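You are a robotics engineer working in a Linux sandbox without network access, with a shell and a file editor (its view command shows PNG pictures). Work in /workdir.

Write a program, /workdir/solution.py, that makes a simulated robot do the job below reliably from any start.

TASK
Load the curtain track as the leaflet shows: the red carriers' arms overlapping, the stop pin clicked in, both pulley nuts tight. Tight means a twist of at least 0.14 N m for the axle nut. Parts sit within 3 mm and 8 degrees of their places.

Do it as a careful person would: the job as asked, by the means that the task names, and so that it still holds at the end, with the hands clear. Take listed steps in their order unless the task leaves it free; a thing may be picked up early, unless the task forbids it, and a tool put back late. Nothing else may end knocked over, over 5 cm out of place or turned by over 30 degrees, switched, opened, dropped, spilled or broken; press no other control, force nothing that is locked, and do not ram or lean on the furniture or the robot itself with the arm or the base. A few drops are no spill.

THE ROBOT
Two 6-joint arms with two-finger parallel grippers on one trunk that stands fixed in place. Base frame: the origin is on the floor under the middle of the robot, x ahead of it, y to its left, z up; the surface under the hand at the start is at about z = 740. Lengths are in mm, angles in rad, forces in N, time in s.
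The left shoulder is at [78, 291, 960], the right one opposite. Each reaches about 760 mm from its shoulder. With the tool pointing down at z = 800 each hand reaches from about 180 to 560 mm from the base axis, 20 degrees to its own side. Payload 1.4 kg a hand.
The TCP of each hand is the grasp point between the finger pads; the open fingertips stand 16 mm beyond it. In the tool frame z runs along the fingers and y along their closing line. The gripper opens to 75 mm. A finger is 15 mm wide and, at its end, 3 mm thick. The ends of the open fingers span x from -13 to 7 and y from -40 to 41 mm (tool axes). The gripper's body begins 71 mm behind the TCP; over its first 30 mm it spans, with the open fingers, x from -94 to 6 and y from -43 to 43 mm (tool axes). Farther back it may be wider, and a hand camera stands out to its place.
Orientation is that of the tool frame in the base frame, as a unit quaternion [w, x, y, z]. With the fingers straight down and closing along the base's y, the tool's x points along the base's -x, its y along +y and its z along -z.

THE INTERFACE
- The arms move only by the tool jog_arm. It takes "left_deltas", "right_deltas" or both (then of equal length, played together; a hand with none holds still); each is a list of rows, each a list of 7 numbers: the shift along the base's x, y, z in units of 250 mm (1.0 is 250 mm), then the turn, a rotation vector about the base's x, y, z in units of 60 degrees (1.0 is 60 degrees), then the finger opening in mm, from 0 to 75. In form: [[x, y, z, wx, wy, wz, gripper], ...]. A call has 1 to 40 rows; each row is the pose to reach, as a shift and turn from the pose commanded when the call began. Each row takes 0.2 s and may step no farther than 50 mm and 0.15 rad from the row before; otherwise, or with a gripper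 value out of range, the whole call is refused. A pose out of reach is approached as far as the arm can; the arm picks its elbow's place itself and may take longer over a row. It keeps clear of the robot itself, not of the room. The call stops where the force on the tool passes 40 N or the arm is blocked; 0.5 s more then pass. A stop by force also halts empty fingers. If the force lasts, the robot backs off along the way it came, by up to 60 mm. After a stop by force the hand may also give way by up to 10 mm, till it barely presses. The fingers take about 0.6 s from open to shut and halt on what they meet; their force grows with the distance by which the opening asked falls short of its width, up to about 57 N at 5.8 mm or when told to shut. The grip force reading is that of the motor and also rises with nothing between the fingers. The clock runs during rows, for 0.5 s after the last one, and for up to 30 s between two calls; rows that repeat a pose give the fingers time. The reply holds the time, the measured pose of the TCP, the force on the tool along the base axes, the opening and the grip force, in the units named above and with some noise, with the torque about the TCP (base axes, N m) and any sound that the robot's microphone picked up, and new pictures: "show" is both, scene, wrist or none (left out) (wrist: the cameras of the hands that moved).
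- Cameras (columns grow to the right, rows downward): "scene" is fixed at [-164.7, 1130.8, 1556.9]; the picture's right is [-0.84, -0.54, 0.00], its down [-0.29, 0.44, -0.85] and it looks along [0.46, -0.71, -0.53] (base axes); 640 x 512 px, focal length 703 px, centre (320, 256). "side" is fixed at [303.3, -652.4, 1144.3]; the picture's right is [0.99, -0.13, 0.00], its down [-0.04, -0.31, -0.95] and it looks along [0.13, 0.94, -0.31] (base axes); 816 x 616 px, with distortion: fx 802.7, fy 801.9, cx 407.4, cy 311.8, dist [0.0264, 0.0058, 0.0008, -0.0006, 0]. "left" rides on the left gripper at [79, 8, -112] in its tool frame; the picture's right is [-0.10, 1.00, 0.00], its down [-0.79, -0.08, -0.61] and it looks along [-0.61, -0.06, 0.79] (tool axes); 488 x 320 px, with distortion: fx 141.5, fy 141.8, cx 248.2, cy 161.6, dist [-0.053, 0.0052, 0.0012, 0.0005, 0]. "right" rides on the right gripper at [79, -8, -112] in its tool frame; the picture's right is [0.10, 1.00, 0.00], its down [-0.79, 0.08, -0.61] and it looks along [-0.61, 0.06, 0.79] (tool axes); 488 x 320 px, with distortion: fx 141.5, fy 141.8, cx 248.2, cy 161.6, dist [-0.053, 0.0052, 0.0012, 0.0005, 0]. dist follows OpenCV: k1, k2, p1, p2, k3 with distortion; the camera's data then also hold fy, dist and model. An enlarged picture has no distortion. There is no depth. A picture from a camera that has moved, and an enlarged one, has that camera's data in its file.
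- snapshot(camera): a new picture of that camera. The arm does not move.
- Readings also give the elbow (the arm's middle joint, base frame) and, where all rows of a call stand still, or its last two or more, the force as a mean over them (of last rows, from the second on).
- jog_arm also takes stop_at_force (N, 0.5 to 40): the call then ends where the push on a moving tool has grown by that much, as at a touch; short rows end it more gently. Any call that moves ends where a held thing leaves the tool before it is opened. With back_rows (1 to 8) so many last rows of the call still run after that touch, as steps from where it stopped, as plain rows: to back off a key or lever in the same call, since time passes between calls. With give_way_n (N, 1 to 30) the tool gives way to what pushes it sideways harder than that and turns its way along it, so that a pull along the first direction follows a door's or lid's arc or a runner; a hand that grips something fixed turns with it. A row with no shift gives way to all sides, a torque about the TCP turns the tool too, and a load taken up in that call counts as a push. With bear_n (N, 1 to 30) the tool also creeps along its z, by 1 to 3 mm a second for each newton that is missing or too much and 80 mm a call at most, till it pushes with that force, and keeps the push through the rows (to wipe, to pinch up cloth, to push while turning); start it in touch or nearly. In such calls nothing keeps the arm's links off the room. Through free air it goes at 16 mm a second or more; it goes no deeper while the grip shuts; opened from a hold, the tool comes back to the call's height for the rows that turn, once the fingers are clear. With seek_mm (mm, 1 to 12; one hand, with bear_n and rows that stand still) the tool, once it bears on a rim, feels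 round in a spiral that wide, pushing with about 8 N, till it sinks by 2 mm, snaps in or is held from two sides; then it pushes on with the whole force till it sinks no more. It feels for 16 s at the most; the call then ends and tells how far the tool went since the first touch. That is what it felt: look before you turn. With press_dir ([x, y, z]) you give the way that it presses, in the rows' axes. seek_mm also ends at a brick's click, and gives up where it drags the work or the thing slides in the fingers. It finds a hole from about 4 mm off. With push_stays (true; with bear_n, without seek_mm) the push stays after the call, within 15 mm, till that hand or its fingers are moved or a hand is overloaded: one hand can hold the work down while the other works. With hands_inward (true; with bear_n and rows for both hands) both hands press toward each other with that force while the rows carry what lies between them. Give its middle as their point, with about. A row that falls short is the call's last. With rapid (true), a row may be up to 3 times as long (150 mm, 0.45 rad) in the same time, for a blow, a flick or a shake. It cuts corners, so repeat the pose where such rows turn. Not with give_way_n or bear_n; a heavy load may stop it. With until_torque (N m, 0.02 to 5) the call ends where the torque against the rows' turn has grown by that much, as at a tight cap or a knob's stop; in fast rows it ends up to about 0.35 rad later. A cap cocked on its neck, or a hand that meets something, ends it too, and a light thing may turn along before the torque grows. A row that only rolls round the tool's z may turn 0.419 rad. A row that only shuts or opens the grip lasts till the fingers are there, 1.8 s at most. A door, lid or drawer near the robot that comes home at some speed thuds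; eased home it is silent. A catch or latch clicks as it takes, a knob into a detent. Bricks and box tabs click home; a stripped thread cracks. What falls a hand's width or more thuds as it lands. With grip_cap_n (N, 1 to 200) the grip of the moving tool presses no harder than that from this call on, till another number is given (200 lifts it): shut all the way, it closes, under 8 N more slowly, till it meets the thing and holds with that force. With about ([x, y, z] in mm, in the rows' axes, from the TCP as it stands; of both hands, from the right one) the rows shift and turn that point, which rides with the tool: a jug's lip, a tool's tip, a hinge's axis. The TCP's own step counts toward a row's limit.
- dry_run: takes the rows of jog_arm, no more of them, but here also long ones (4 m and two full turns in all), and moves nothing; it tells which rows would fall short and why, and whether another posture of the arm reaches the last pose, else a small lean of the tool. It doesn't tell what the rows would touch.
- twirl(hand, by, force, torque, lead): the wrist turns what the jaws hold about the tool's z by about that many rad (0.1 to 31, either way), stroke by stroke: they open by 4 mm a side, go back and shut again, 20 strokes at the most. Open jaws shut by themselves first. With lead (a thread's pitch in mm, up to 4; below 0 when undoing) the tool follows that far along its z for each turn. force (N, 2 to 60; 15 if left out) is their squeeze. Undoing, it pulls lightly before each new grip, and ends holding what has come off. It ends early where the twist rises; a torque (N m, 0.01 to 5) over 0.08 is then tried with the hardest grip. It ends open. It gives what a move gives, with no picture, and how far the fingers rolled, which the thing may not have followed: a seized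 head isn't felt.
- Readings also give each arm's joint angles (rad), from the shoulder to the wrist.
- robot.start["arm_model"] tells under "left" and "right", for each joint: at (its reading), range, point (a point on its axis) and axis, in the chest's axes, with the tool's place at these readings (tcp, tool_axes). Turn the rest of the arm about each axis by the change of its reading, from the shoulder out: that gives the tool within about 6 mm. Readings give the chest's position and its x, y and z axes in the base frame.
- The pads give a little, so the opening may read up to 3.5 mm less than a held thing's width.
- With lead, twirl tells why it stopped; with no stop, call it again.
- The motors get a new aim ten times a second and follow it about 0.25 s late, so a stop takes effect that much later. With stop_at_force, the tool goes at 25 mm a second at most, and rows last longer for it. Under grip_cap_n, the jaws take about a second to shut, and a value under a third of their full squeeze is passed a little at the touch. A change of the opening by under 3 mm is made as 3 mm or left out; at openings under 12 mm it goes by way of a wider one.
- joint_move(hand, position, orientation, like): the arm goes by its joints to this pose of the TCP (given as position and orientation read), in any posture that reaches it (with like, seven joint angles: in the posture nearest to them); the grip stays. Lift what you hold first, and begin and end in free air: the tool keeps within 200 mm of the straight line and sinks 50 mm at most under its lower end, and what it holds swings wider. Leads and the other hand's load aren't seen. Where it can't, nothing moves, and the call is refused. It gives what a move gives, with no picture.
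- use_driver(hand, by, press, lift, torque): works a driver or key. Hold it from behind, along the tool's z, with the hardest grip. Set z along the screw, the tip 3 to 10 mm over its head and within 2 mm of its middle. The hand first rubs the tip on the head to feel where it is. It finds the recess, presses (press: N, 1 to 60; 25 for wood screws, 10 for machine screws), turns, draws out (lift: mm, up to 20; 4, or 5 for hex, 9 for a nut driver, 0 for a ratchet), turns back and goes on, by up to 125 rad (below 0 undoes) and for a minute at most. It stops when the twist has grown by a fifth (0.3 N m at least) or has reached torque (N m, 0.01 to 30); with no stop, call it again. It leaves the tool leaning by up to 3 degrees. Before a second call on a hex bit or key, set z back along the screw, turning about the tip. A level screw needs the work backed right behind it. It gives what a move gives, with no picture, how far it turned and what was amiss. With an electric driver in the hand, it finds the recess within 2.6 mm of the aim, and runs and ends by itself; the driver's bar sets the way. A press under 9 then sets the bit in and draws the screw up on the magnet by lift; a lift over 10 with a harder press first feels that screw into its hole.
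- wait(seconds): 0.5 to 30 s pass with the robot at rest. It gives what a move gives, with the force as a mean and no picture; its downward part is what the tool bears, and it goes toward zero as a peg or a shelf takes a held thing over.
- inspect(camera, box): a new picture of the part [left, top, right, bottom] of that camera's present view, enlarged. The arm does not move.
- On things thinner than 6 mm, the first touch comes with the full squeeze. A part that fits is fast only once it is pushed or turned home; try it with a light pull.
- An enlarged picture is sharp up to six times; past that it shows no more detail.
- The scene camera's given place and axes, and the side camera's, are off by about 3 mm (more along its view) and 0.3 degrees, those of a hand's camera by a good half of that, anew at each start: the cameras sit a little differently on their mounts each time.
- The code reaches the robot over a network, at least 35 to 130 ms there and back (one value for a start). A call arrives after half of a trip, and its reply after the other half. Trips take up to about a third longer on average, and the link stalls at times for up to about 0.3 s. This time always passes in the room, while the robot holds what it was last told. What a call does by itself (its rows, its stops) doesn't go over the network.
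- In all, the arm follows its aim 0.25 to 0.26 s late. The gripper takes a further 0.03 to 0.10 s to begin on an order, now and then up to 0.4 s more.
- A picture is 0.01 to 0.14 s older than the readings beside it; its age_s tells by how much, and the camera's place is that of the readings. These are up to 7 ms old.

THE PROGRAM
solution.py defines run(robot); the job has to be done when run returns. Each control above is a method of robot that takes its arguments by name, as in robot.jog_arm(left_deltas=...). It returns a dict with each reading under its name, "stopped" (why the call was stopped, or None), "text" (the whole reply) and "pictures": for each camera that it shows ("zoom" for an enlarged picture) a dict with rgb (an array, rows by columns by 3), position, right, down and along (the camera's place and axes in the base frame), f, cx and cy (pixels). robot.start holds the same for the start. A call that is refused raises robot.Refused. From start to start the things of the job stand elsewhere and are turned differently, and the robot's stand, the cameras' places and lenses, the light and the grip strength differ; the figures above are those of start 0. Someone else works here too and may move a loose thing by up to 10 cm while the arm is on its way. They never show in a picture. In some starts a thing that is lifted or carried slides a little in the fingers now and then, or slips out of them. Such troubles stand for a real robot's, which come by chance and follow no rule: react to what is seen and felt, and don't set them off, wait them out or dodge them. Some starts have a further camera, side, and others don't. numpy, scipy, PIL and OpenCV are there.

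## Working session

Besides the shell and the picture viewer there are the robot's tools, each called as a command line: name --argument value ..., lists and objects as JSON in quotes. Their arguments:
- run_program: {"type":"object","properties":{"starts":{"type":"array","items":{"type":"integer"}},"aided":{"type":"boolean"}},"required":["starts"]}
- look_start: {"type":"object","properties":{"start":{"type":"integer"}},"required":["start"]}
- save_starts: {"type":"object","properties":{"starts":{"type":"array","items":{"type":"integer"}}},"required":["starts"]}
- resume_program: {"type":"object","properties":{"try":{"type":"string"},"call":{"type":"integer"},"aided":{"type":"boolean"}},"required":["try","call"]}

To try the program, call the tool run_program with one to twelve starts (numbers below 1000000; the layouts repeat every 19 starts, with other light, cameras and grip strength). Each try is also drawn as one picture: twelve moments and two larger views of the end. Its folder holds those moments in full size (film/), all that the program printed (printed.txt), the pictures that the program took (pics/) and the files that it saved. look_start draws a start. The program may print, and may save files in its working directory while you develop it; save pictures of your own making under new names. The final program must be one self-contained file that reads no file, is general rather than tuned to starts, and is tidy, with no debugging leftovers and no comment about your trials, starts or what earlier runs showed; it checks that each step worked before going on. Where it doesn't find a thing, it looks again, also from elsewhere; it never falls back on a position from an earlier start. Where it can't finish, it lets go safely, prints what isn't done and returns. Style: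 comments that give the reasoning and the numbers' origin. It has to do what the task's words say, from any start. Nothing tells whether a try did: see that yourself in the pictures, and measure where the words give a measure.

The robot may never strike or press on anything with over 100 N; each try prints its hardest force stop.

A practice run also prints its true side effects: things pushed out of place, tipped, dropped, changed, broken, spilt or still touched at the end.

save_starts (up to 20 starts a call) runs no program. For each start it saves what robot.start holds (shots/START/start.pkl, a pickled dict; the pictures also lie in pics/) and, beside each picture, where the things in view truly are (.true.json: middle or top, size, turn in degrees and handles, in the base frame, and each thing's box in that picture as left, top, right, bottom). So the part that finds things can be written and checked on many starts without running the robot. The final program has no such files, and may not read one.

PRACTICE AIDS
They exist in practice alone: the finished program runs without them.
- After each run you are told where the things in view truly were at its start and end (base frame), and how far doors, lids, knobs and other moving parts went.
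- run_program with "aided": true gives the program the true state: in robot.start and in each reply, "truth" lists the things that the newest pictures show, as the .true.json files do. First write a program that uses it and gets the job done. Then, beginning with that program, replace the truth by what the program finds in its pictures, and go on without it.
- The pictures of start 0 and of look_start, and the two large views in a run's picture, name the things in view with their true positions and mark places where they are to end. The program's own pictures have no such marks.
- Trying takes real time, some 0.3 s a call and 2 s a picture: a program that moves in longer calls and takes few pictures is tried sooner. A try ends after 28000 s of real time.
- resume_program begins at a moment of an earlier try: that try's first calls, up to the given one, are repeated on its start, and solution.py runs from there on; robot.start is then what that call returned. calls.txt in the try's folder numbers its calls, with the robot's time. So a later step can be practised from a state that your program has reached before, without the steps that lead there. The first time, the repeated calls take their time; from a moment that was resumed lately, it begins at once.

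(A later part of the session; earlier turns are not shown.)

run_program --starts '[5]' --aided true

```text
start 5: the program ran to its end; ended at 1 s after 10 calls; force stops 0; side effects: none; picture: runs/002_start5/film.png
truly, at the start (base frame, mm): curtain glider middle [413.0, 160.0, 767.0], turned -104.0 degrees; curtain glider middle [362.0, 53.0, 767.0], turned -93.0 degrees; curtain glider middle [535.0, 50.0, 767.0], turned -73.0 degrees; curtain glider middle [454.0, -145.0, 767.0], turned -110.0 degrees; master carrier middle [405.0, 241.0, 767.0], turned -66.0 degrees; master carrier middle [516.0, 256.0, 767.0], turned 63.0 degrees; curtain glider middle [490.0, 142.0, 767.0], turned -101.0 degrees; curtain glider middle [449.0, 69.0, 767.0], turned -78.0 degrees; curtain glider middle [588.0, -47.0, 767.0], turned -79.0 degrees; curtain glider middle [463.0, 17.0, 767.0], turned -95.0 degrees; cord pulley middle [518.0, 374.0, 747.0], turned -110.0 degrees; cord pulley middle [581.0, 515.0, 747.0], turned -72.0 degrees; stop pin middle [602.0, -130.0, 763.0], turned -90.0 degrees; axle nut middle [421.0, 394.0, 747.0], turned -155.0 degrees; axle nut middle [371.0, 454.0, 747.0], turned 148.0 degrees
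truly, at the end (base frame, mm): curtain glider middle [413.0, 160.0, 767.0], turned -104.0 degrees; curtain glider middle [362.0, 53.0, 767.0], turned -93.0 degrees; curtain glider middle [535.0, 50.0, 767.0], turned -73.0 degrees; curtain glider middle [454.0, -145.0, 767.0], turned -110.0 degrees; master carrier middle [405.0, 241.0, 767.0], turned -66.0 degrees; master carrier middle [516.0, 256.0, 767.0], turned 63.0 degrees; curtain glider middle [490.0, 142.0, 767.0], turned -101.0 degrees; curtain glider middle [449.0, 69.0, 767.0], turned -78.0 degrees; curtain glider middle [588.0, -47.0, 767.0], turned -79.0 degrees; curtain glider middle [463.0, 17.0, 767.0], turned -95.0 degrees; cord pulley middle [518.0, 374.0, 747.0], turned -110.0 degrees; cord pulley middle [581.0, 515.0, 747.0], turned -72.0 degrees; stop pin middle [602.0, -130.0, 763.0], turned -90.0 degrees; axle nut middle [421.0, 394.0, 747.0], turned -155.0 degrees; axle nut middle [371.0, 454.0, 747.0], turned 148.0 degrees
[{'name': 'curtain glider', 'centre': [413.0, 160.0, 767.0], 'size': [30.0, 26.0, 54.0], 'yaw': -104.0, 'tilt': 0, 'foot_top_z': [740.0, 794.0]}, {'name': 'curtain glider', 'centre': [362.0, 53.0, 767.0], 'size': [30.0, 26.0, 54.0], 'yaw': -93.0, 'tilt': 0, 'foot_top_z': [740.0, 794.0]}, {'name': 'curtain glider', 'centre': [535.0, 50.0, 767.0], 'size': [30.0, 26.0, 54.0], 'yaw': -73.0, 'tilt': 0, 'foot_top_z': [740.0, 794.0]}, {'name': 'curtain glider', 'centre': [454.0, -145.0, 767.0], 'size': [30.0, 26.0, 54.0], 'yaw': -110.0, 'tilt': 0, 'foot_top_z': [740.0, 794.0]}, {'name': 'master carrier', 'centre': [405.0, 241.0, 767.0], 'size': [68.0, 26.0, 54.0], 'yaw': -66.0, 'tilt': 0, 'foot_top_z': [740.0, 794.0]}, {'name': 'master carrier', 'centre': [516.0, 256.0, 767.0], 'size':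 [68.0, 26.0, 54.0], 'yaw': 63.0, 'tilt': 0, 'foot_top_z': [740.0, 794.0]}, {'name': 'curtain glider', 'centre': [490.0, 142.0, 767.0], 'size': [30.0, 26.0, 54.0], 'yaw': -101.0, 'tilt': 0, 'foot_top_z': [740.0, 794.0]}, {'name': 'curtain glider', 'centre': [449.0, 69.0, 767.0], 'size': [30.0, 26.0, 54.0], 'yaw': -78.0, 'tilt': 0, 'foot_top_z': [740.0, 794.0]}, {'name': 'curtain glider', 'centre': [588.0, -47.0, 767.0], 'size': [30.0, 26.0, 54.0], 'yaw': -79.0, 'tilt': 0, 'foot_top_z': [740.0, 794.0]}, {'name': 'curtain glider', 'centre': [463.0, 17.0, 767.0], 'size': [30.0, 26.0, 54.0], 'yaw': -95.0, 'tilt': 0, 'foot_top_z': [740.0, 794.0]}, {'name': 'cord pulley', 'centre': [518.0, 374.0, 747.0], 'size': [47.0, 47.0, 14.0], 'yaw': -110.0, 'tilt': 0, 'foot_top_z': [740.0, 754.0]}, {'name': 'cord pulley', 'centre': [581.0, 515.0, 747.0], 'size': [47.0, 47.0, 14.0], 'yaw': -72.0, 'tilt': 0, 'foot_top_z': [740.0, 754.0]}, {'name': 'stop pin', 'centre': [602.0, -130.0, 763.0], 'size': [20.0, 20.0, 38.0], 'yaw': -90.0, 'tilt': 0, 'foot_top_z': [744.0, 782.0]}, {'name': 'axle nut', 'centre': [421.0, 394.0, 747.0], 'size': [26.0, 26.0, 14.0], 'yaw': -155.0, 'tilt': 0, 'foot_top_z': [740.0, 754.0]}, {'name': 'axle nut', 'centre': [371.0, 454.0, 747.0], 'size': [26.0, 26.0, 14.0], 'yaw': 148.0, 'tilt': 0, 'foot_top_z': [740.0, 754.0]}]
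['Refused', 'start']
{'position': array([-146.4, -272.9, 1410.1]), 'right': array([ 0.6401, -0.7683,  0.    ]), 'down': array([-0.4338, -0.3614, -0.8254]), 'along': array([ 0.6341,  0.5283, -0.5646]), 'f': 4386.0, 'cx': -416.0, 'cy': 454.4, 'age_s': 0.114} (512, 640, 3) 6.40 times; it has an f, cx and cy of its own
```

```bash
cd /workdir; ls -R runs | head -60; cat runs/002_start5/calls.txt; python3 -c "
from PIL import Image
import glob
fs=sorted(glob.glob('runs/002_start5/pics/*zoom*.png'));print(fs)
W=Image.new('RGB',(640*3,512*3))
for i,f in enumerate(fs[1:]):
    W.paste(Image.open(f),((i%3)*640,(i//3)*512))
W.save('pics/m.png')
"
```

```text
runs:
002_start5

runs/002_start5:
calls.txt
film
film.png
pics
printed.txt
solution.py

runs/002_start5/film:
00_0s.png
01_0s.png
02_0s.png
03_0s.png
04_0s.png
05_0s.png
06_1s.png
07_1s.png
08_1s.png
09_1s.png
10_1s.png
11_1s.png

runs/002_start5/pics:
000_left.json
000_left.png
000_right.json
000_right.png
000_scene.json
000_scene.png
000_side.json
000_side.png
001_zoom.json
001_zoom.png
002_zoom.json
002_zoom.png
003_zoom.json
003_zoom.png
004_zoom.json
004_zoom.png
005_zoom.json
005_zoom.png
006_zoom.json
006_zoom.png
007_zoom.json
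007_zoom.png
008_zoom.json
008_zoom.png
009_zoom.json
009_zoom.png
010_zoom.json
010_zoom.png
1 0.1 s inspect
2 0.1 s inspect
3 0.2 s inspect
4 0.2 s inspect
5 0.3 s inspect
6 0.4 s inspect
7 0.4 s inspect
8 0.5 s inspect
9 0.6 s inspect
10 0.6 s inspect
['runs/002_start5/pics/001_zoom.png', 'runs/002_start5/pics/002_zoom.png', 'runs/002_start5/pics/003_zoom.png', 'runs/002_start5/pics/004_zoom.png', 'runs/002_start5/pics/005_zoom.png', 'runs/002_start5/pics/006_zoom.png', 'runs/002_start5/pics/007_zoom.png', 'runs/002_start5/pics/008_zoom.png', 'runs/002_start5/pics/009_zoom.png', 'runs/002_start5/pics/010_zoom.png']
```

View /workdir/pics/m.png

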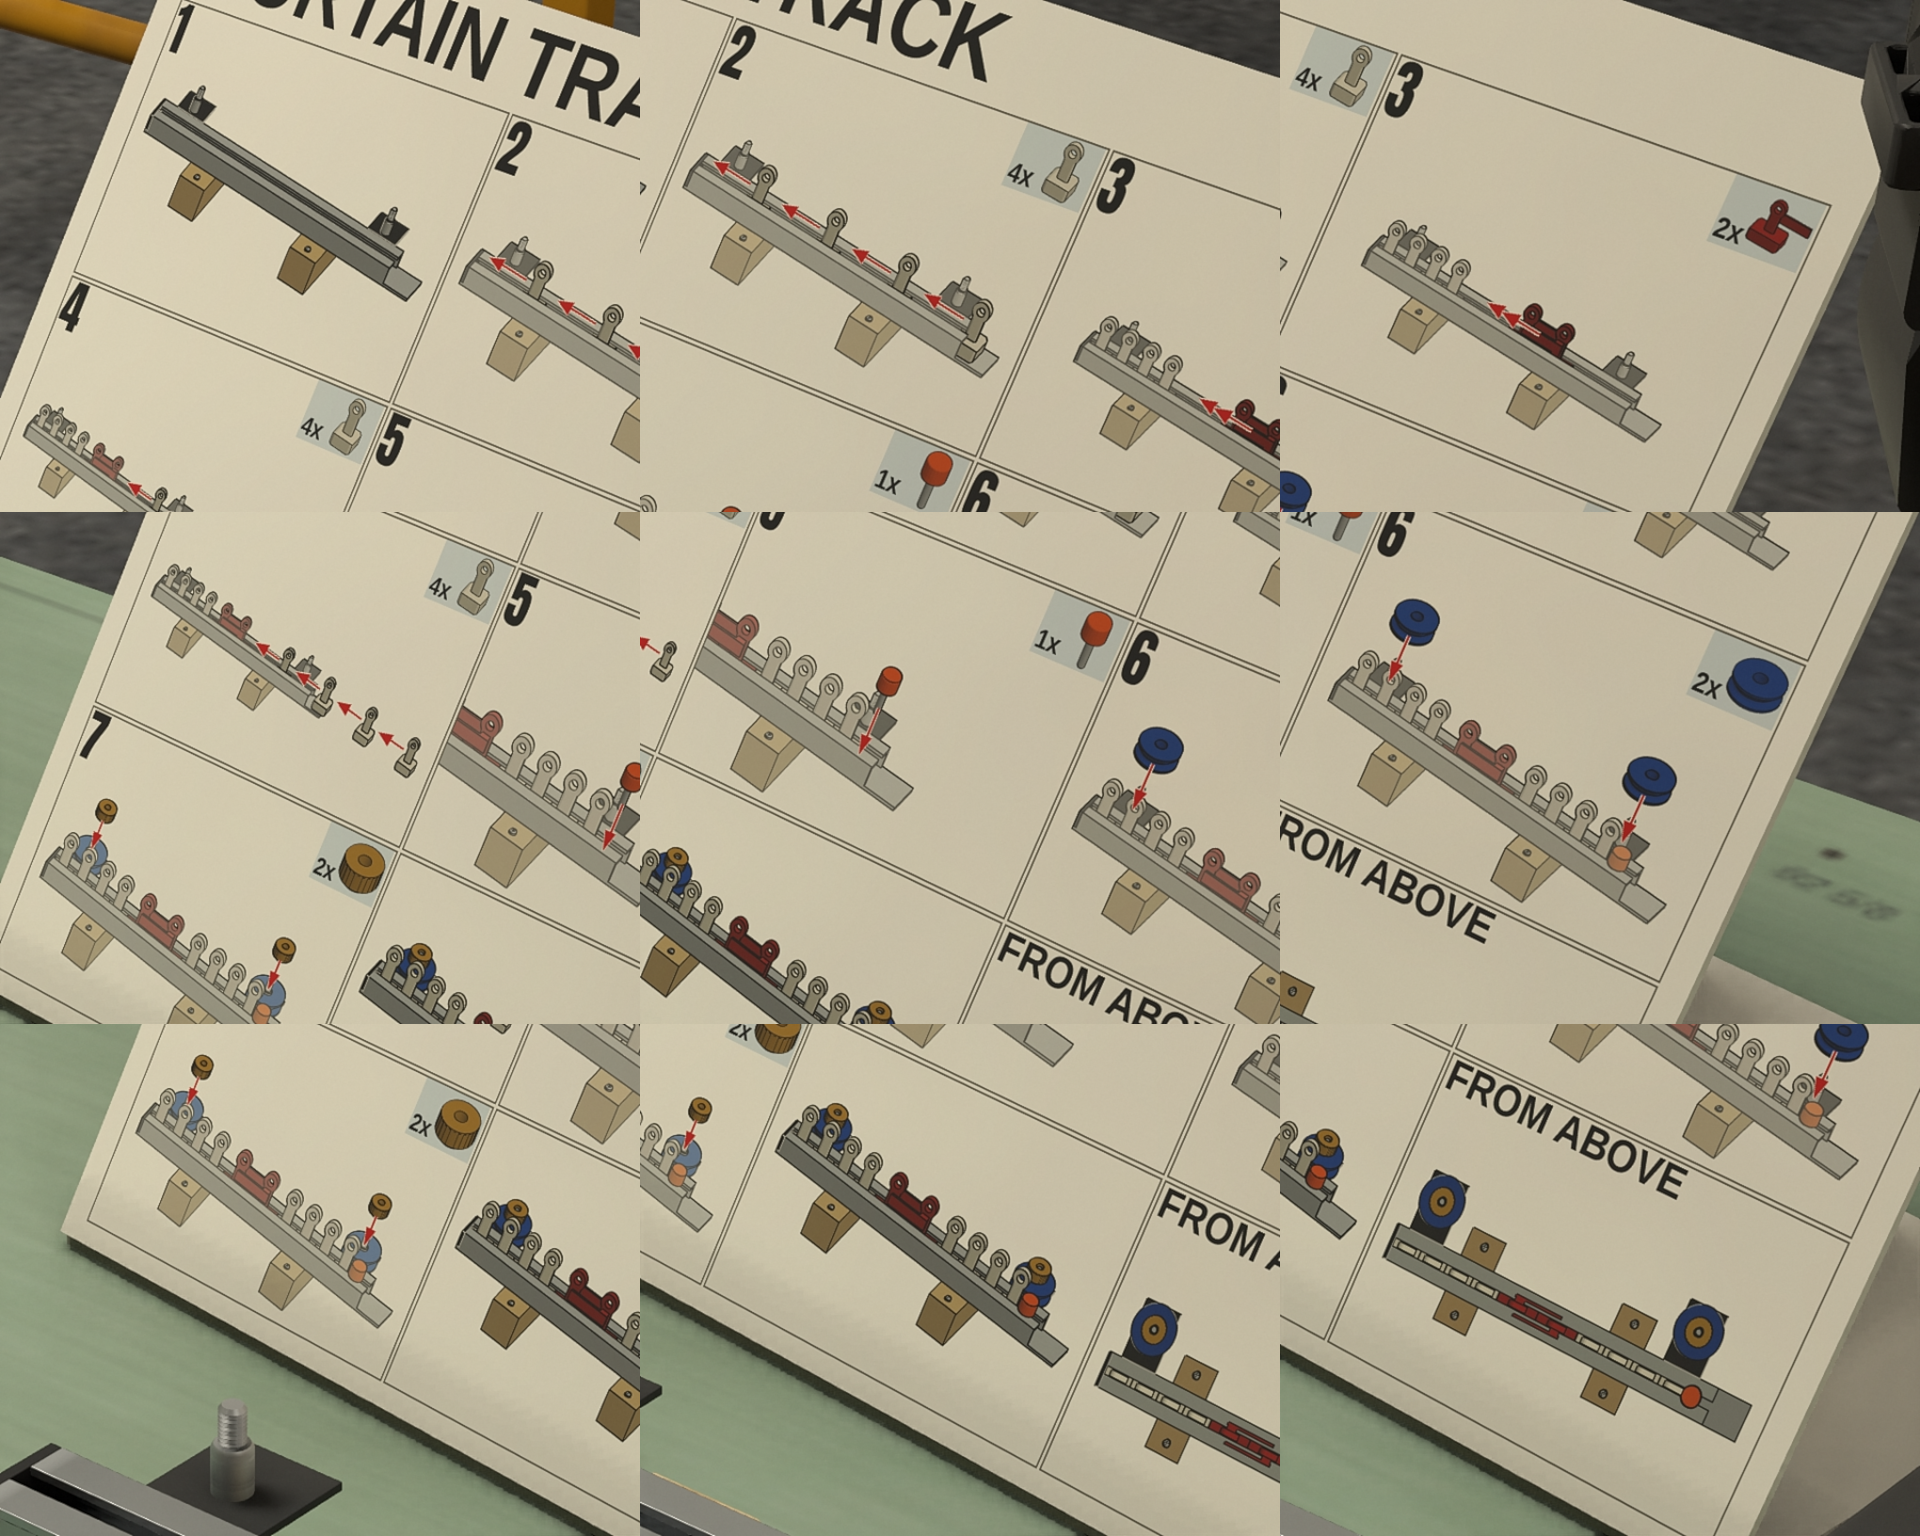

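```bash
cd /workdir; cat > solution.py <<'E'
import numpy as np, pickle
def proj(c,P):
    d=np.asarray(P,float)-c['position']
    z=d@c['along']
    return np.array([c['cx']+c['f']*(d@c['right'])/z,c['cy']+c['f']*(d@c['down'])/z])
def run(robot):
    out=[]
    for cam in ('scene','side'):
        c=robot.start['pictures'][cam]
        H,W=c['rgb'].shape[:2]
        pts=[[580,y,775] for y in (0,90,180,270,360)]+[[602,-130,760]]
        seen=set()
        for t in robot.start['truth']:
            if t['name'] not in seen and t['name']!='stop pin':
                seen.add(t['name']); pts.append(t['centre'])
        for P in pts:
            u,v=proj(c,P)
            w,h=W/12,H/12
            u=np.clip(u,w,W-w);v=np.clip(v,h,H-h)
            r=robot.inspect(camera=cam, box=[u-w,v-h,u+w,v+h])
            print(cam,P,[u-w,v-h,u+w,v+h],r['text'],{k:v for k,v in r['pictures']['zoom'].items() if k in('f','cx','cy')})
E
```

```text
(no output)
```

run_program --starts '[6,2,18,15]' --aided true

```text
start 6: the program ran to its end; ended at 3 s after 20 calls; force stops 0; side effects: none; picture: runs/003_start6/film.png
truly, at the start (base frame, mm): curtain glider middle [530.0, 226.0, 767.0], turned -87.0 degrees; curtain glider middle [422.0, 53.0, 767.0], turned -105.0 degrees; curtain glider middle [415.0, -14.0, 767.0], turned -81.0 degrees; curtain glider middle [421.0, -115.0, 767.0], turned -68.0 degrees; master carrier middle [476.0, 401.0, 767.0], turned -71.0 degrees; master carrier middle [402.0, 238.0, 767.0], turned 72.0 degrees; curtain glider middle [430.0, 130.0, 767.0], turned -113.0 degrees; curtain glider middle [489.0, 168.0, 767.0], turned -104.0 degrees; curtain glider middle [518.0, 81.0, 767.0], turned -88.0 degrees; curtain glider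 middle [522.0, -30.0, 767.0], turned -102.0 degrees; cord pulley middle [556.0, 454.0, 747.0], turned -54.0 degrees; cord pulley middle [436.0, 518.0, 747.0], turned -67.0 degrees; stop pin middle [602.0, -130.0, 763.0], turned -90.0 degrees; axle nut middle [384.0, 368.0, 747.0], turned 174.0 degrees; axle nut middle [387.0, 454.0, 747.0], turned 151.0 degrees
truly, at the end (base frame, mm): curtain glider middle [530.0, 226.0, 767.0], turned -87.0 degrees; curtain glider middle [422.0, 53.0, 767.0], turned -105.0 degrees; curtain glider middle [415.0, -14.0, 767.0], turned -81.0 degrees; curtain glider middle [421.0, -115.0, 767.0], turned -68.0 degrees; master carrier middle [476.0, 401.0, 767.0], turned -71.0 degrees; master carrier middle [402.0, 238.0, 767.0], turned 72.0 degrees; curtain glider middle [430.0, 130.0, 767.0], turned -113.0 degrees; curtain glider middle [489.0, 168.0, 767.0], turned -104.0 degrees; curtain glider middle [518.0, 81.0, 767.0], turned -88.0 degrees; curtain glider middle [522.0, -30.0, 767.0], turned -102.0 degrees; cord pulley middle [556.0, 454.0, 747.0], turned -54.0 degrees; cord pulley middle [436.0, 518.0, 747.0], turned -67.0 degrees; stop pin middle [602.0, -130.0, 763.0], turned -90.0 degrees; axle nut middle [384.0, 368.0, 747.0], turned 174.0 degrees; axle nut middle [387.0, 454.0, 747.0], turned 151.0 degrees
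504.2549820411438), np.float64(210.57688239876944)] 6.00 times; it has an f, cx and cy of its own {'f': 3792.1, 'cx': -465.1, 'cy': 784.2}
side [580, 0, 775] [np.float64(460.94801005687657), np.float64(380.87310308928124), np.float64(596.9480100568766), np.float64(483.5397697559479)] 5.97 times; it has an f, cx and cy of its own {'f': 4024.1, 'cx': -316.1, 'cy': -411.8}
side [580, 90, 775] [np.float64(463.49774557697924), np.float64(353.6556531226948), np.float64(599.4977455769792), np.float64(456.3223197893614)] 5.97 times; it has an f, cx and cy of its own {'f': 4021.0, 'cx': -331.1, 'cy': -249.8}
side [580, 180, 775] [np.float64(465.58135788089635), np.float64(331.41388993411687), np.float64(601.5813578808963), np.float64(434.0805566007835)] 5.96 times; it has an f, cx and cy of its own {'f': 4014.6, 'cx': -342.5, 'cy': -116.5}
side [580, 270, 775] [np.float64(467.3159616068813), np.float64(312.89765962253284), np.float64(603.3159616068813), np.float64(415.56432628919947)] 5.96 times; it has an f, cx and cy of its own {'f': 4014.6, 'cx': -352.7, 'cy': -6.4}
side [580, 360, 775] [np.float64(468.78246953055464), np.float64(297.24324930291897), np.float64(604.7824695305546), np.float64(399.9099159695856)] 5.96 times; it has an f, cx and cy of its own {'f': 4014.6, 'cx': -362.0, 'cy': 87.2}
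side [602, -130, 760] [np.float64(478.84034835765715), np.float64(449.7250062164557), np.float64(614.8403483576571), np.float64(552.3916728831224)] 5.99 times; it has an f, cx and cy of its own {'f': 4033.7, 'cx': -423.6, 'cy': -823.1}
side [530.0, 226.0, 767.0] [np.float64(431.8922391396561), np.float64(324.5680473582553), np.float64(567.8922391396561), np.float64(427.2347140249219)] 5.97 times; it has an f, cx and cy of its own {'f': 4021.0, 'cx': -143.4, 'cy': -76.4}
side [476.0, 401.0, 767.0] [np.float64(408.4489774722887), np.float64(292.0725117908247), np.float64(544.4489774722887), np.float64(394.73917845749133)] 5.96 times; it has an f, cx and cy of its own {'f': 4017.8, 'cx': -3.2, 'cy': 117.4}
side [556.0, 454.0, 747.0] [np.float64(455.8622665942901), np.float64(297.66228686316697), np.float64(591.8622665942901), np.float64(400.3289535298336)] 5.96 times; it has an f, cx and cy of its own {'f': 4017.8, 'cx': -285.6, 'cy': 84.4}
side [384.0, 368.0, 747.0] [np.float64(352.9449551414851), np.float64(305.2399026353428), np.float64(488.9449551414851), np.float64(407.9065693020094)] 5.96 times; it has an f, cx and cy of its own {'f': 4014.6, 'cx': 327.4, 'cy': 39.2}

start 2: the program ran to its end; ended at 2 s after 20 calls; force stops 0; side effects: none; picture: runs/003_start2/film.png
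truly, at the start (base frame, mm): curtain glider middle [429.0, 137.0, 767.0], turned -82.0 degrees; curtain glider middle [532.0, 101.0, 767.0], turned -109.0 degrees; curtain glider middle [381.0, 26.0, 767.0], turned -104.0 degrees; curtain glider middle [448.0, -150.0, 767.0], turned -112.0 degrees; master carrier middle [396.0, 274.0, 767.0], turned -98.0 degrees; master carrier middle [493.0, 265.0, 767.0], turned 90.0 degrees; curtain glider middle [508.0, 161.0, 767.0], turned -95.0 degrees; curtain glider middle [549.0, 18.0, 767.0], turned -79.0 degrees; curtain glider middle [456.0, -12.0, 767.0], turned -84.0 degrees; curtain glider middle [564.0, -76.0, 767.0], turned -109.0 degrees; cord pulley middle [565.0, 433.0, 747.0], turned -79.0 degrees; cord pulley middle [491.0, 412.0, 747.0], turned -68.0 degrees; stop pin middle [602.0, -130.0, 763.0], turned -90.0 degrees; axle nut middle [385.0, 395.0, 747.0], turned 164.0 degrees; axle nut middle [375.0, 471.0, 747.0], turned -161.0 degrees
truly, at the end (base frame, mm): curtain glider middle [429.0, 137.0, 767.0], turned -82.0 degrees; curtain glider middle [532.0, 101.0, 767.0], turned -109.0 degrees; curtain glider middle [381.0, 26.0, 767.0], turned -104.0 degrees; curtain glider middle [448.0, -150.0, 767.0], turned -112.0 degrees; master carrier middle [396.0, 274.0, 767.0], turned -98.0 degrees; master carrier middle [493.0, 265.0, 767.0], turned 90.0 degrees; curtain glider middle [508.0, 161.0, 767.0], turned -95.0 degrees; curtain glider middle [549.0, 18.0, 767.0], turned -79.0 degrees; curtain glider middle [456.0, -12.0, 767.0], turned -84.0 degrees; curtain glider middle [564.0, -76.0, 767.0], turned -109.0 degrees; cord pulley middle [565.0, 433.0, 747.0], turned -79.0 degrees; cord pulley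 middle [491.0, 412.0, 747.0], turned -68.0 degrees; stop pin middle [602.0, -130.0, 763.0], turned -90.0 degrees; axle nut middle [385.0, 395.0, 747.0], turned 164.0 degrees; axle nut middle [375.0, 471.0, 747.0], turned -161.0 degrees
.23748729251616), np.float64(377.2551641774475)] 5.99 times; it has an f, cx and cy of its own {'f': 3619.1, 'cx': -458.8, 'cy': -215.2}
side [580, 0, 775] [np.float64(502.7719615457132), np.float64(392.0801649000385), np.float64(638.7719615457132), np.float64(494.7468315667051)] 5.97 times; it has an f, cx and cy of its own {'f': 4852.1, 'cx': -565.2, 'cy': -478.1}
side [580, 90, 775] [np.float64(472.0897978137575), np.float64(357.1836036653074), np.float64(608.0897978137575), np.float64(459.850270331974)] 5.96 times; it has an f, cx and cy of its own {'f': 4848.3, 'cx': -382.2, 'cy': -270.4}
side [580, 180, 775] [np.float64(446.87740122527714), np.float64(328.5081181581399), np.float64(582.8774012252771), np.float64(431.1747848248065)] 5.96 times; it has an f, cx and cy of its own {'f': 4844.4, 'cx': -232.0, 'cy': -99.6}
side [580, 270, 775] [np.float64(425.79181863130225), np.float64(304.52629175929735), np.float64(561.7918186313022), np.float64(407.192958425964)] 5.96 times; it has an f, cx and cy of its own {'f': 4844.4, 'cx': -106.4, 'cy': 43.6}
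side [580, 360, 775] [np.float64(407.89647301999264), np.float64(284.1729024286962), np.float64(543.8964730199926), np.float64(386.83956909536283)] 5.96 times; it has an f, cx and cy of its own {'f': 4848.3, 'cx': -0.3, 'cy': 164.5}
side [602, -130, 760] [np.float64(584.7065073712936), np.float64(472.3241861168552), np.float64(720.7065073712936), np.float64(574.9908527835219)] 5.97 times; it has an f, cx and cy of its own {'f': 4856.0, 'cx': -1050.1, 'cy': -953.8}
side [429.0, 137.0, 767.0] [np.float64(326.19556066901214), np.float64(357.09287723414457), np.float64(462.19556066901214), np.float64(459.7595439008112)] 5.97 times; it has an f, cx and cy of its own {'f': 4852.1, 'cx': 486.6, 'cy': -270.6}
side [396.0, 274.0, 767.0] [np.float64(282.69276524196744), np.float64(317.79627728508115), np.float64(418.69276524196744), np.float64(420.4629439517478)] 5.96 times; it has an f, cx and cy of its own {'f': 4848.3, 'cx': 745.5, 'cy': -36.0}
side [565.0, 433.0, 747.0] [np.float64(385.04328945734045), np.float64(288.4733448454695), np.float64(521.0432894573405), np.float64(391.14001151213614)] 5.96 times; it has an f, cx and cy of its own {'f': 4844.4, 'cx': 136.3, 'cy': 139.1}
side [385.0, 395.0, 747.0] [np.float64(265.67685302281325), np.float64(303.26305801501445), np.float64(401.67685302281325), np.float64(405.9297246816811)] 5.96 times; it has an f, cx and cy of its own {'f': 4848.3, 'cx': 846.9, 'cy': 50.8}

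start 18: the program ran to its end; ended at 2 s after 20 calls; force stops 0; side effects: none; picture: runs/003_start18/film.png
truly, at the start (base frame, mm): curtain glider middle [506.0, 207.0, 767.0], turned -89.0 degrees; curtain glider middle [522.0, -28.0, 767.0], turned -110.0 degrees; curtain glider middle [405.0, 87.0, 767.0], turned -93.0 degrees; curtain glider middle [528.0, 53.0, 767.0], turned -86.0 degrees; master carrier middle [366.0, 257.0, 767.0], turned -93.0 degrees; master carrier middle [476.0, 278.0, 767.0], turned 67.0 degrees; curtain glider middle [460.0, 131.0, 767.0], turned -125.0 degrees; curtain glider middle [382.0, 165.0, 767.0], turned -97.0 degrees; curtain glider middle [450.0, 50.0, 767.0], turned -95.0 degrees; curtain glider middle [518.0, -118.0, 767.0], turned -94.0 degrees; cord pulley middle [485.0, 383.0, 747.0], turned -90.0 degrees; cord pulley middle [606.0, 534.0, 747.0], turned -59.0 degrees; stop pin middle [602.0, -130.0, 763.0], turned -90.0 degrees; axle nut middle [374.0, 353.0, 747.0], turned -157.0 degrees; axle nut middle [416.0, 408.0, 747.0], turned -179.0 degrees
truly, at the end (base frame, mm): curtain glider middle [506.0, 207.0, 767.0], turned -89.0 degrees; curtain glider middle [522.0, -28.0, 767.0], turned -110.0 degrees; curtain glider middle [405.0, 87.0, 767.0], turned -93.0 degrees; curtain glider middle [528.0, 53.0, 767.0], turned -86.0 degrees; master carrier middle [366.0, 257.0, 767.0], turned -93.0 degrees; master carrier middle [476.0, 278.0, 767.0], turned 67.0 degrees; curtain glider middle [460.0, 131.0, 767.0], turned -125.0 degrees; curtain glider middle [382.0, 165.0, 767.0], turned -97.0 degrees; curtain glider middle [450.0, 50.0, 767.0], turned -95.0 degrees; curtain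 glider middle [518.0, -118.0, 767.0], turned -94.0 degrees; cord pulley middle [485.0, 383.0, 747.0], turned -90.0 degrees; cord pulley middle [606.0, 534.0, 747.0], turned -59.0 degrees; stop pin middle [602.0, -130.0, 763.0], turned -90.0 degrees; axle nut middle [374.0, 353.0, 747.0], turned -157.0 degrees; axle nut middle [416.0, 408.0, 747.0], turned -179.0 degrees
t64(255.13570680550268), np.float64(301.70376156956644)] 6.00 times; it has an f, cx and cy of its own {'f': 3907.1, 'cx': 1029.5, 'cy': 237.7}
side [580, 0, 775] [np.float64(397.459872499854), np.float64(299.4981094493741), np.float64(533.459872499854), np.float64(402.16477611604074)] 5.96 times; it has an f, cx and cy of its own {'f': 4433.4, 'cx': 62.1, 'cy': 73.1}
side [580, 90, 775] [np.float64(360.3784946543983), np.float64(314.3118155919442), np.float64(496.3784946543983), np.float64(416.9784822586108)] 5.96 times; it has an f, cx and cy of its own {'f': 4436.9, 'cx': 282.7, 'cy': -15.2}
side [580, 180, 775] [np.float64(318.30424082303256), np.float64(331.1201347170691), np.float64(454.30424082303256), np.float64(433.78680138373574)] 5.96 times; it has an f, cx and cy of its own {'f': 4436.9, 'cx': 533.6, 'cy': -115.1}
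side [580, 270, 775] [np.float64(270.1559116144757), np.float64(350.3549971087506), np.float64(406.1559116144757), np.float64(453.0216637754172)] 5.97 times; it has an f, cx and cy of its own {'f': 4440.4, 'cx': 820.3, 'cy': -230.3}
side [580, 360, 775] [np.float64(214.5158447822884), np.float64(372.5827472004585), np.float64(350.5158447822884), np.float64(475.24941386712516)] 5.97 times; it has an f, cx and cy of its own {'f': 4440.4, 'cx': 1151.1, 'cy': -362.0}
side [602, -130, 760] [np.float64(432.25366619016484), np.float64(287.22972008574135), np.float64(568.2536661901648), np.float64(389.896386752408)] 5.95 times; it has an f, cx and cy of its own {'f': 4429.9, 'cx': -144.7, 'cy': 146.7}
side [506.0, 207.0, 767.0] [np.float64(348.44449925037964), np.float64(356.17080443032677), np.float64(484.44449925037964), np.float64(458.8374710969934)] 5.97 times; it has an f, cx and cy of its own {'f': 4443.9, 'cx': 353.9, 'cy': -265.5}
side [366.0, 257.0, 767.0] [np.float64(419.5114729720629), np.float64(401.2617237919778), np.float64(555.5114729720628), np.float64(503.9283904586444)] 5.98 times; it has an f, cx and cy of its own {'f': 4451.0, 'cx': -70.7, 'cy': -535.2}
side [485.0, 383.0, 747.0] [np.float64(258.3519231411795), np.float64(426.8869746981857), np.float64(394.3519231411795), np.float64(529.5536413648524)] 5.98 times; it has an f, cx and cy of its own {'f': 4447.5, 'cx': 890.7, 'cy': -687.0}
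side [374.0, 353.0, 747.0] [np.float64(357.9821685709239), np.float64(449.7548070819826), np.float64(493.9821685709239), np.float64(552.4214737486493)] 5.99 times; it has an f, cx and cy of its own {'f': 4461.7, 'cx': 296.7, 'cy': -826.9}

start 15: the program ran to its end; ended at 1 s after 20 calls; force stops 0; side effects: none; picture: runs/003_start15/film.png
truly, at the start (base frame, mm): curtain glider middle [377.0, 166.0, 767.0], turned -65.0 degrees; curtain glider middle [372.0, 78.0, 767.0], turned -96.0 degrees; curtain glider middle [399.0, -4.0, 767.0], turned -79.0 degrees; curtain glider middle [516.0, -127.0, 767.0], turned -77.0 degrees; master carrier middle [413.0, 257.0, 767.0], turned -89.0 degrees; master carrier middle [531.0, 227.0, 767.0], turned 88.0 degrees; curtain glider middle [432.0, 141.0, 767.0], turned -118.0 degrees; curtain glider middle [491.0, 50.0, 767.0], turned -80.0 degrees; curtain glider middle [557.0, -53.0, 767.0], turned -107.0 degrees; curtain glider middle [456.0, -10.0, 767.0], turned -68.0 degrees; cord pulley middle [518.0, 385.0, 747.0], turned -98.0 degrees; cord pulley middle [505.0, 504.0, 747.0], turned -59.0 degrees; stop pin middle [602.0, -130.0, 763.0], turned -90.0 degrees; axle nut middle [371.0, 337.0, 747.0], turned -146.0 degrees; axle nut middle [404.0, 536.0, 747.0], turned -163.0 degrees
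truly, at the end (base frame, mm): curtain glider middle [377.0, 166.0, 767.0], turned -65.0 degrees; curtain glider middle [372.0, 78.0, 767.0], turned -96.0 degrees; curtain glider middle [399.0, -4.0, 767.0], turned -79.0 degrees; curtain glider middle [516.0, -127.0, 767.0], turned -77.0 degrees; master carrier middle [413.0, 257.0, 767.0], turned -89.0 degrees; master carrier middle [531.0, 227.0, 767.0], turned 88.0 degrees; curtain glider middle [432.0, 141.0, 767.0], turned -118.0 degrees; curtain glider middle [491.0, 50.0, 767.0], turned -80.0 degrees; curtain glider middle [557.0, -53.0, 767.0], turned -107.0 degrees; curtain glider middle [456.0, -10.0, 767.0], turned -68.0 degrees; cord pulley middle [518.0, 385.0, 747.0], turned -98.0 degrees; cord pulley middle [505.0, 504.0, 747.0], turned -59.0 degrees; stop pin middle [602.0, -130.0, 763.0], turned -90.0 degrees; axle nut middle [371.0, 337.0, 747.0], turned -146.0 degrees; axle nut middle [404.0, 536.0, 747.0], turned -163.0 degrees
59661344539114), np.float64(330.21723948525215)] 6.00 times; it has an f, cx and cy of its own {'f': 3818.8, 'cx': -365.3, 'cy': 66.8}
side [580, 0, 775] [np.float64(351.51301334234154), np.float64(269.9211726613406), np.float64(487.51301334234154), np.float64(372.58783932800725)] 5.96 times; it has an f, cx and cy of its own {'f': 4919.5, 'cx': 335.6, 'cy': 249.6}
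side [580, 90, 775] [np.float64(318.5458095272558), np.float64(280.0161973897664), np.float64(454.5458095272558), np.float64(382.682864056433)] 5.96 times; it has an f, cx and cy of its own {'f': 4919.5, 'cx': 532.1, 'cy': 189.5}
side [580, 180, 775] [np.float64(282.3727363192093), np.float64(291.09290473160297), np.float64(418.3727363192093), np.float64(393.7595713982696)] 5.95 times; it has an f, cx and cy of its own {'f': 4915.6, 'cx': 746.8, 'cy': 123.5}
side [580, 270, 775] [np.float64(242.5022663120066), np.float64(303.30180734021565), np.float64(378.5022663120066), np.float64(405.9684740068823)] 5.96 times; it has an f, cx and cy of its own {'f': 4919.5, 'cx': 984.5, 'cy': 50.8}
side [580, 360, 775] [np.float64(198.33697814691823), np.float64(316.8258440970302), np.float64(334.3369781469182), np.float64(419.4925107636968)] 5.96 times; it has an f, cx and cy of its own {'f': 4919.5, 'cx': 1246.8, 'cy': -29.7}
side [602, -130, 760] [np.float64(385.11357952042056), np.float64(262.5204633435129), np.float64(521.1135795204206), np.float64(365.18713001017954)] 5.96 times; it has an f, cx and cy of its own {'f': 4919.5, 'cx': 135.8, 'cy': 293.8}
side [377.0, 166.0, 767.0] [np.float64(385.09236292285067), np.float64(318.47649584635593), np.float64(521.0923629228507), np.float64(421.14316251302256)] 5.96 times; it has an f, cx and cy of its own {'f': 4923.4, 'cx': 135.6, 'cy': -39.9}
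side [413.0, 257.0, 767.0] [np.float64(327.77705634875645), np.float64(328.31857751306524), np.float64(463.77705634875645), np.float64(430.98524417973186)] 5.96 times; it has an f, cx and cy of its own {'f': 4923.4, 'cx': 476.8, 'cy': -98.6}
side [518.0, 385.0, 747.0] [np.float64(213.98815744944227), np.float64(348.24839062571453), np.float64(349.98815744944227), np.float64(450.91505729238116)] 5.96 times; it has an f, cx and cy of its own {'f': 4919.5, 'cx': 1153.5, 'cy': -216.4}
side [371.0, 337.0, 747.0] [np.float64(312.47760878809856), np.float64(363.15507763144035), np.float64(448.47760878809856), np.float64(465.821744298107)] 5.97 times; it has an f, cx and cy of its own {'f': 4927.3, 'cx': 568.1, 'cy': -306.6}
```

```bash
cd /workdir; mkdir -p tools; cat > tools/mont.py <<'E'
import sys,glob
from PIL import Image, ImageDraw
# usage: mont.py out cols width files...
out,cols,w=sys.argv[1],int(sys.argv[2]),int(sys.argv[3])
fs=sys.argv[4:]
ims=[Image.open(f).convert('RGB') for f in fs]
ims=[i.resize((w,round(i.height*w/i.width)),Image.LANCZOS) if i.width!=w else i for i in ims]
h=max(i.height for i in ims)
W=Image.new('RGB',(w*cols,h*((len(ims)+cols-1)//cols)))
for k,(i,f) in enumerate(zip(ims,fs)):
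    ImageDraw.Draw(i).text((2,2),f.split('/')[-1][:-4],fill=(255,255,0))
    W.paste(i,((k%cols)*w,(k//cols)*h))
W.save(out)
E
python3 tools/mont.py pics/m.png 3 640 runs/003_start6/pics/0{02,05,06,08,12,16}_zoom.png
```

```text
(no output)
```

View /workdir/pics/m.png

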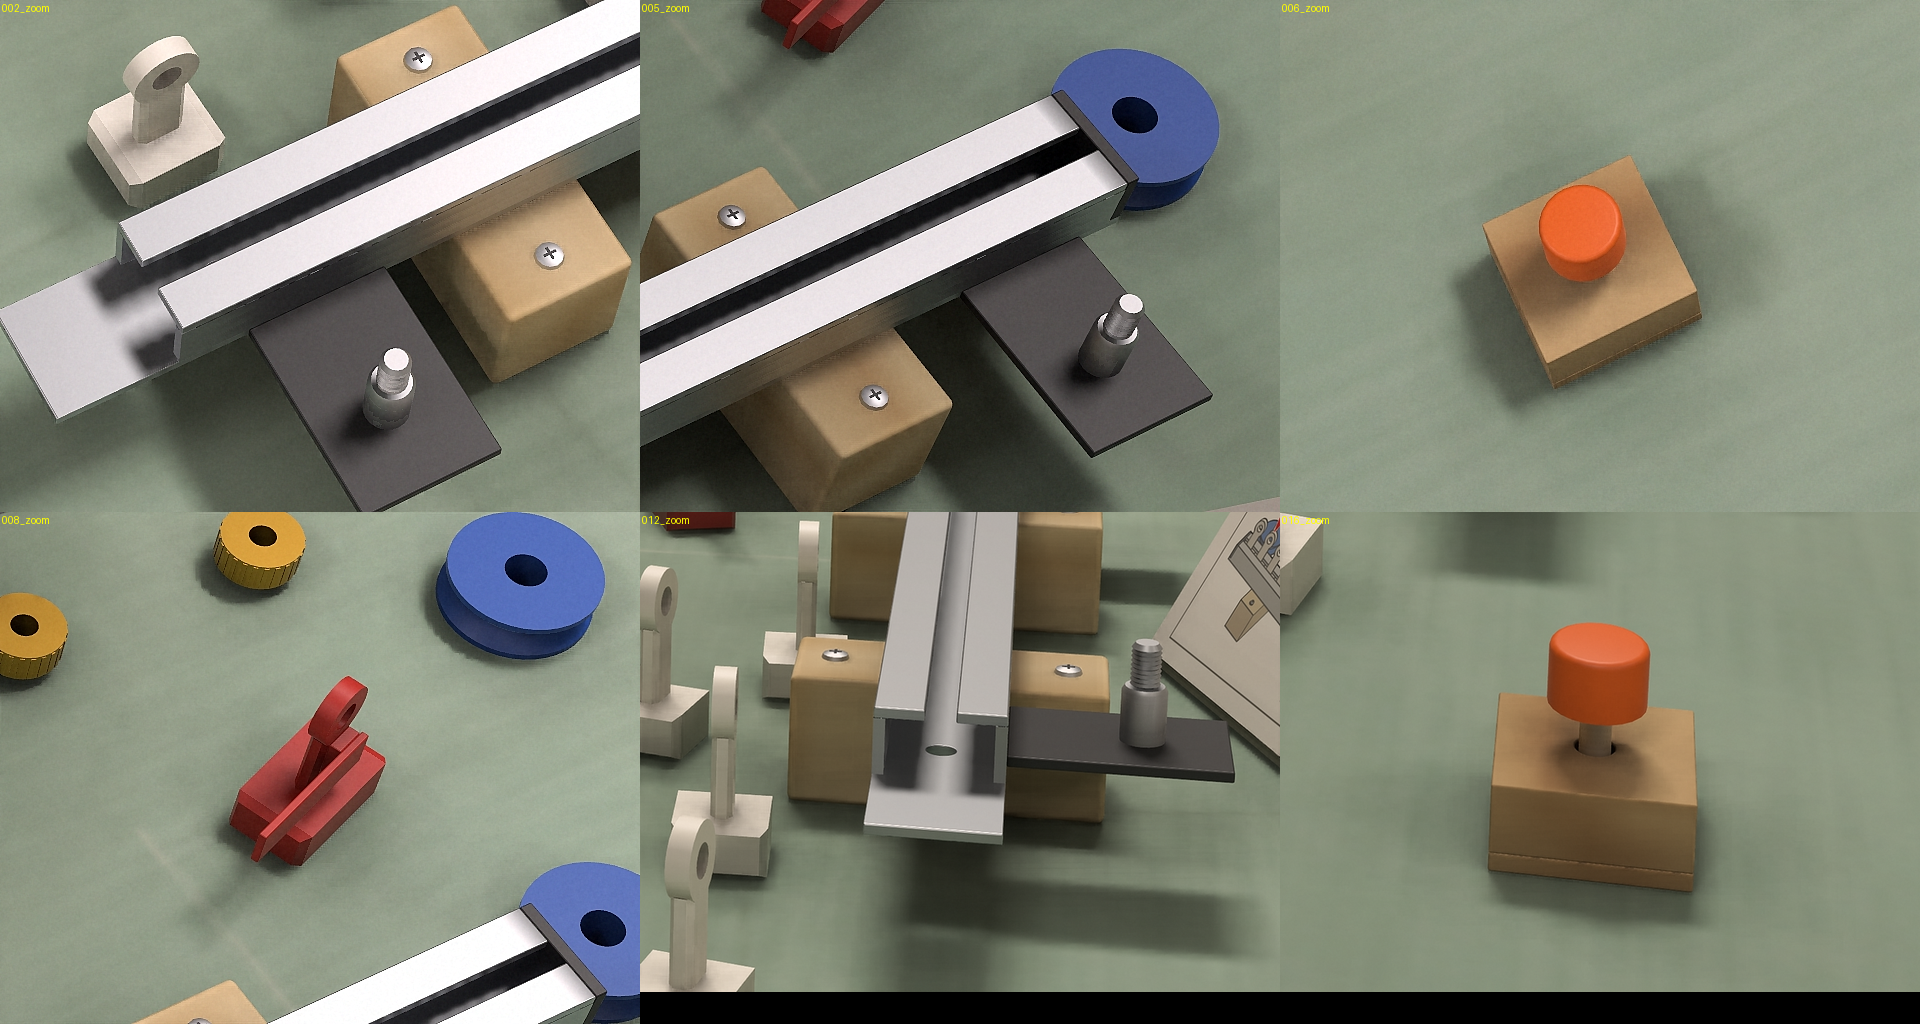

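View /workdir/runs/003_start6/film.png

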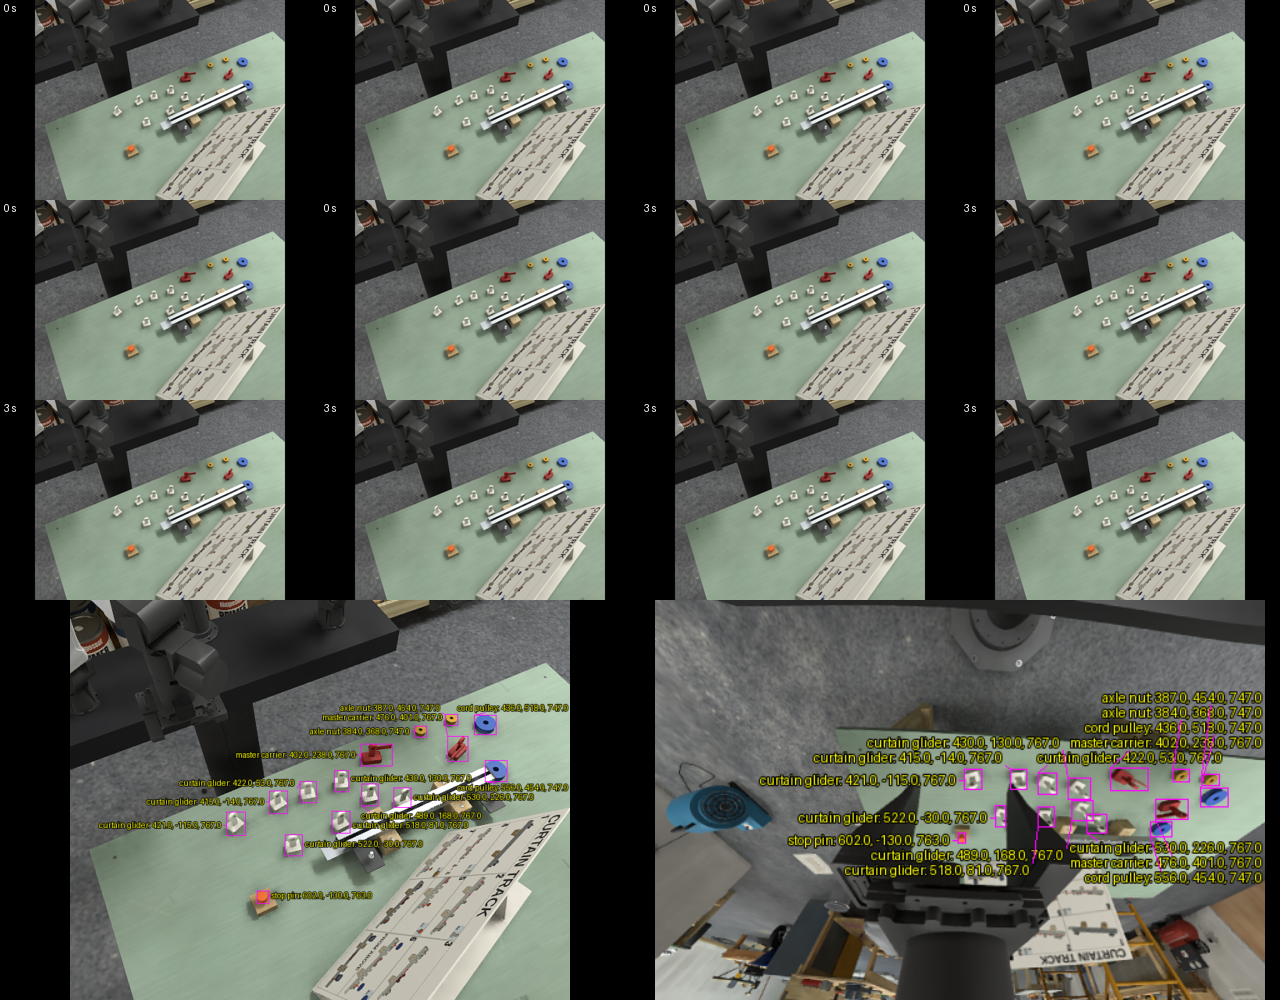

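```bash
cd /workdir; python3 tools/mont.py pics/m.png 3 640 runs/003_start18/pics/0{02,08,17,18,19,20}_zoom.png runs/003_start2/pics/0{17,18}_zoom.png runs/003_start15/pics/002_zoom.png
```

```text
(no output)
```

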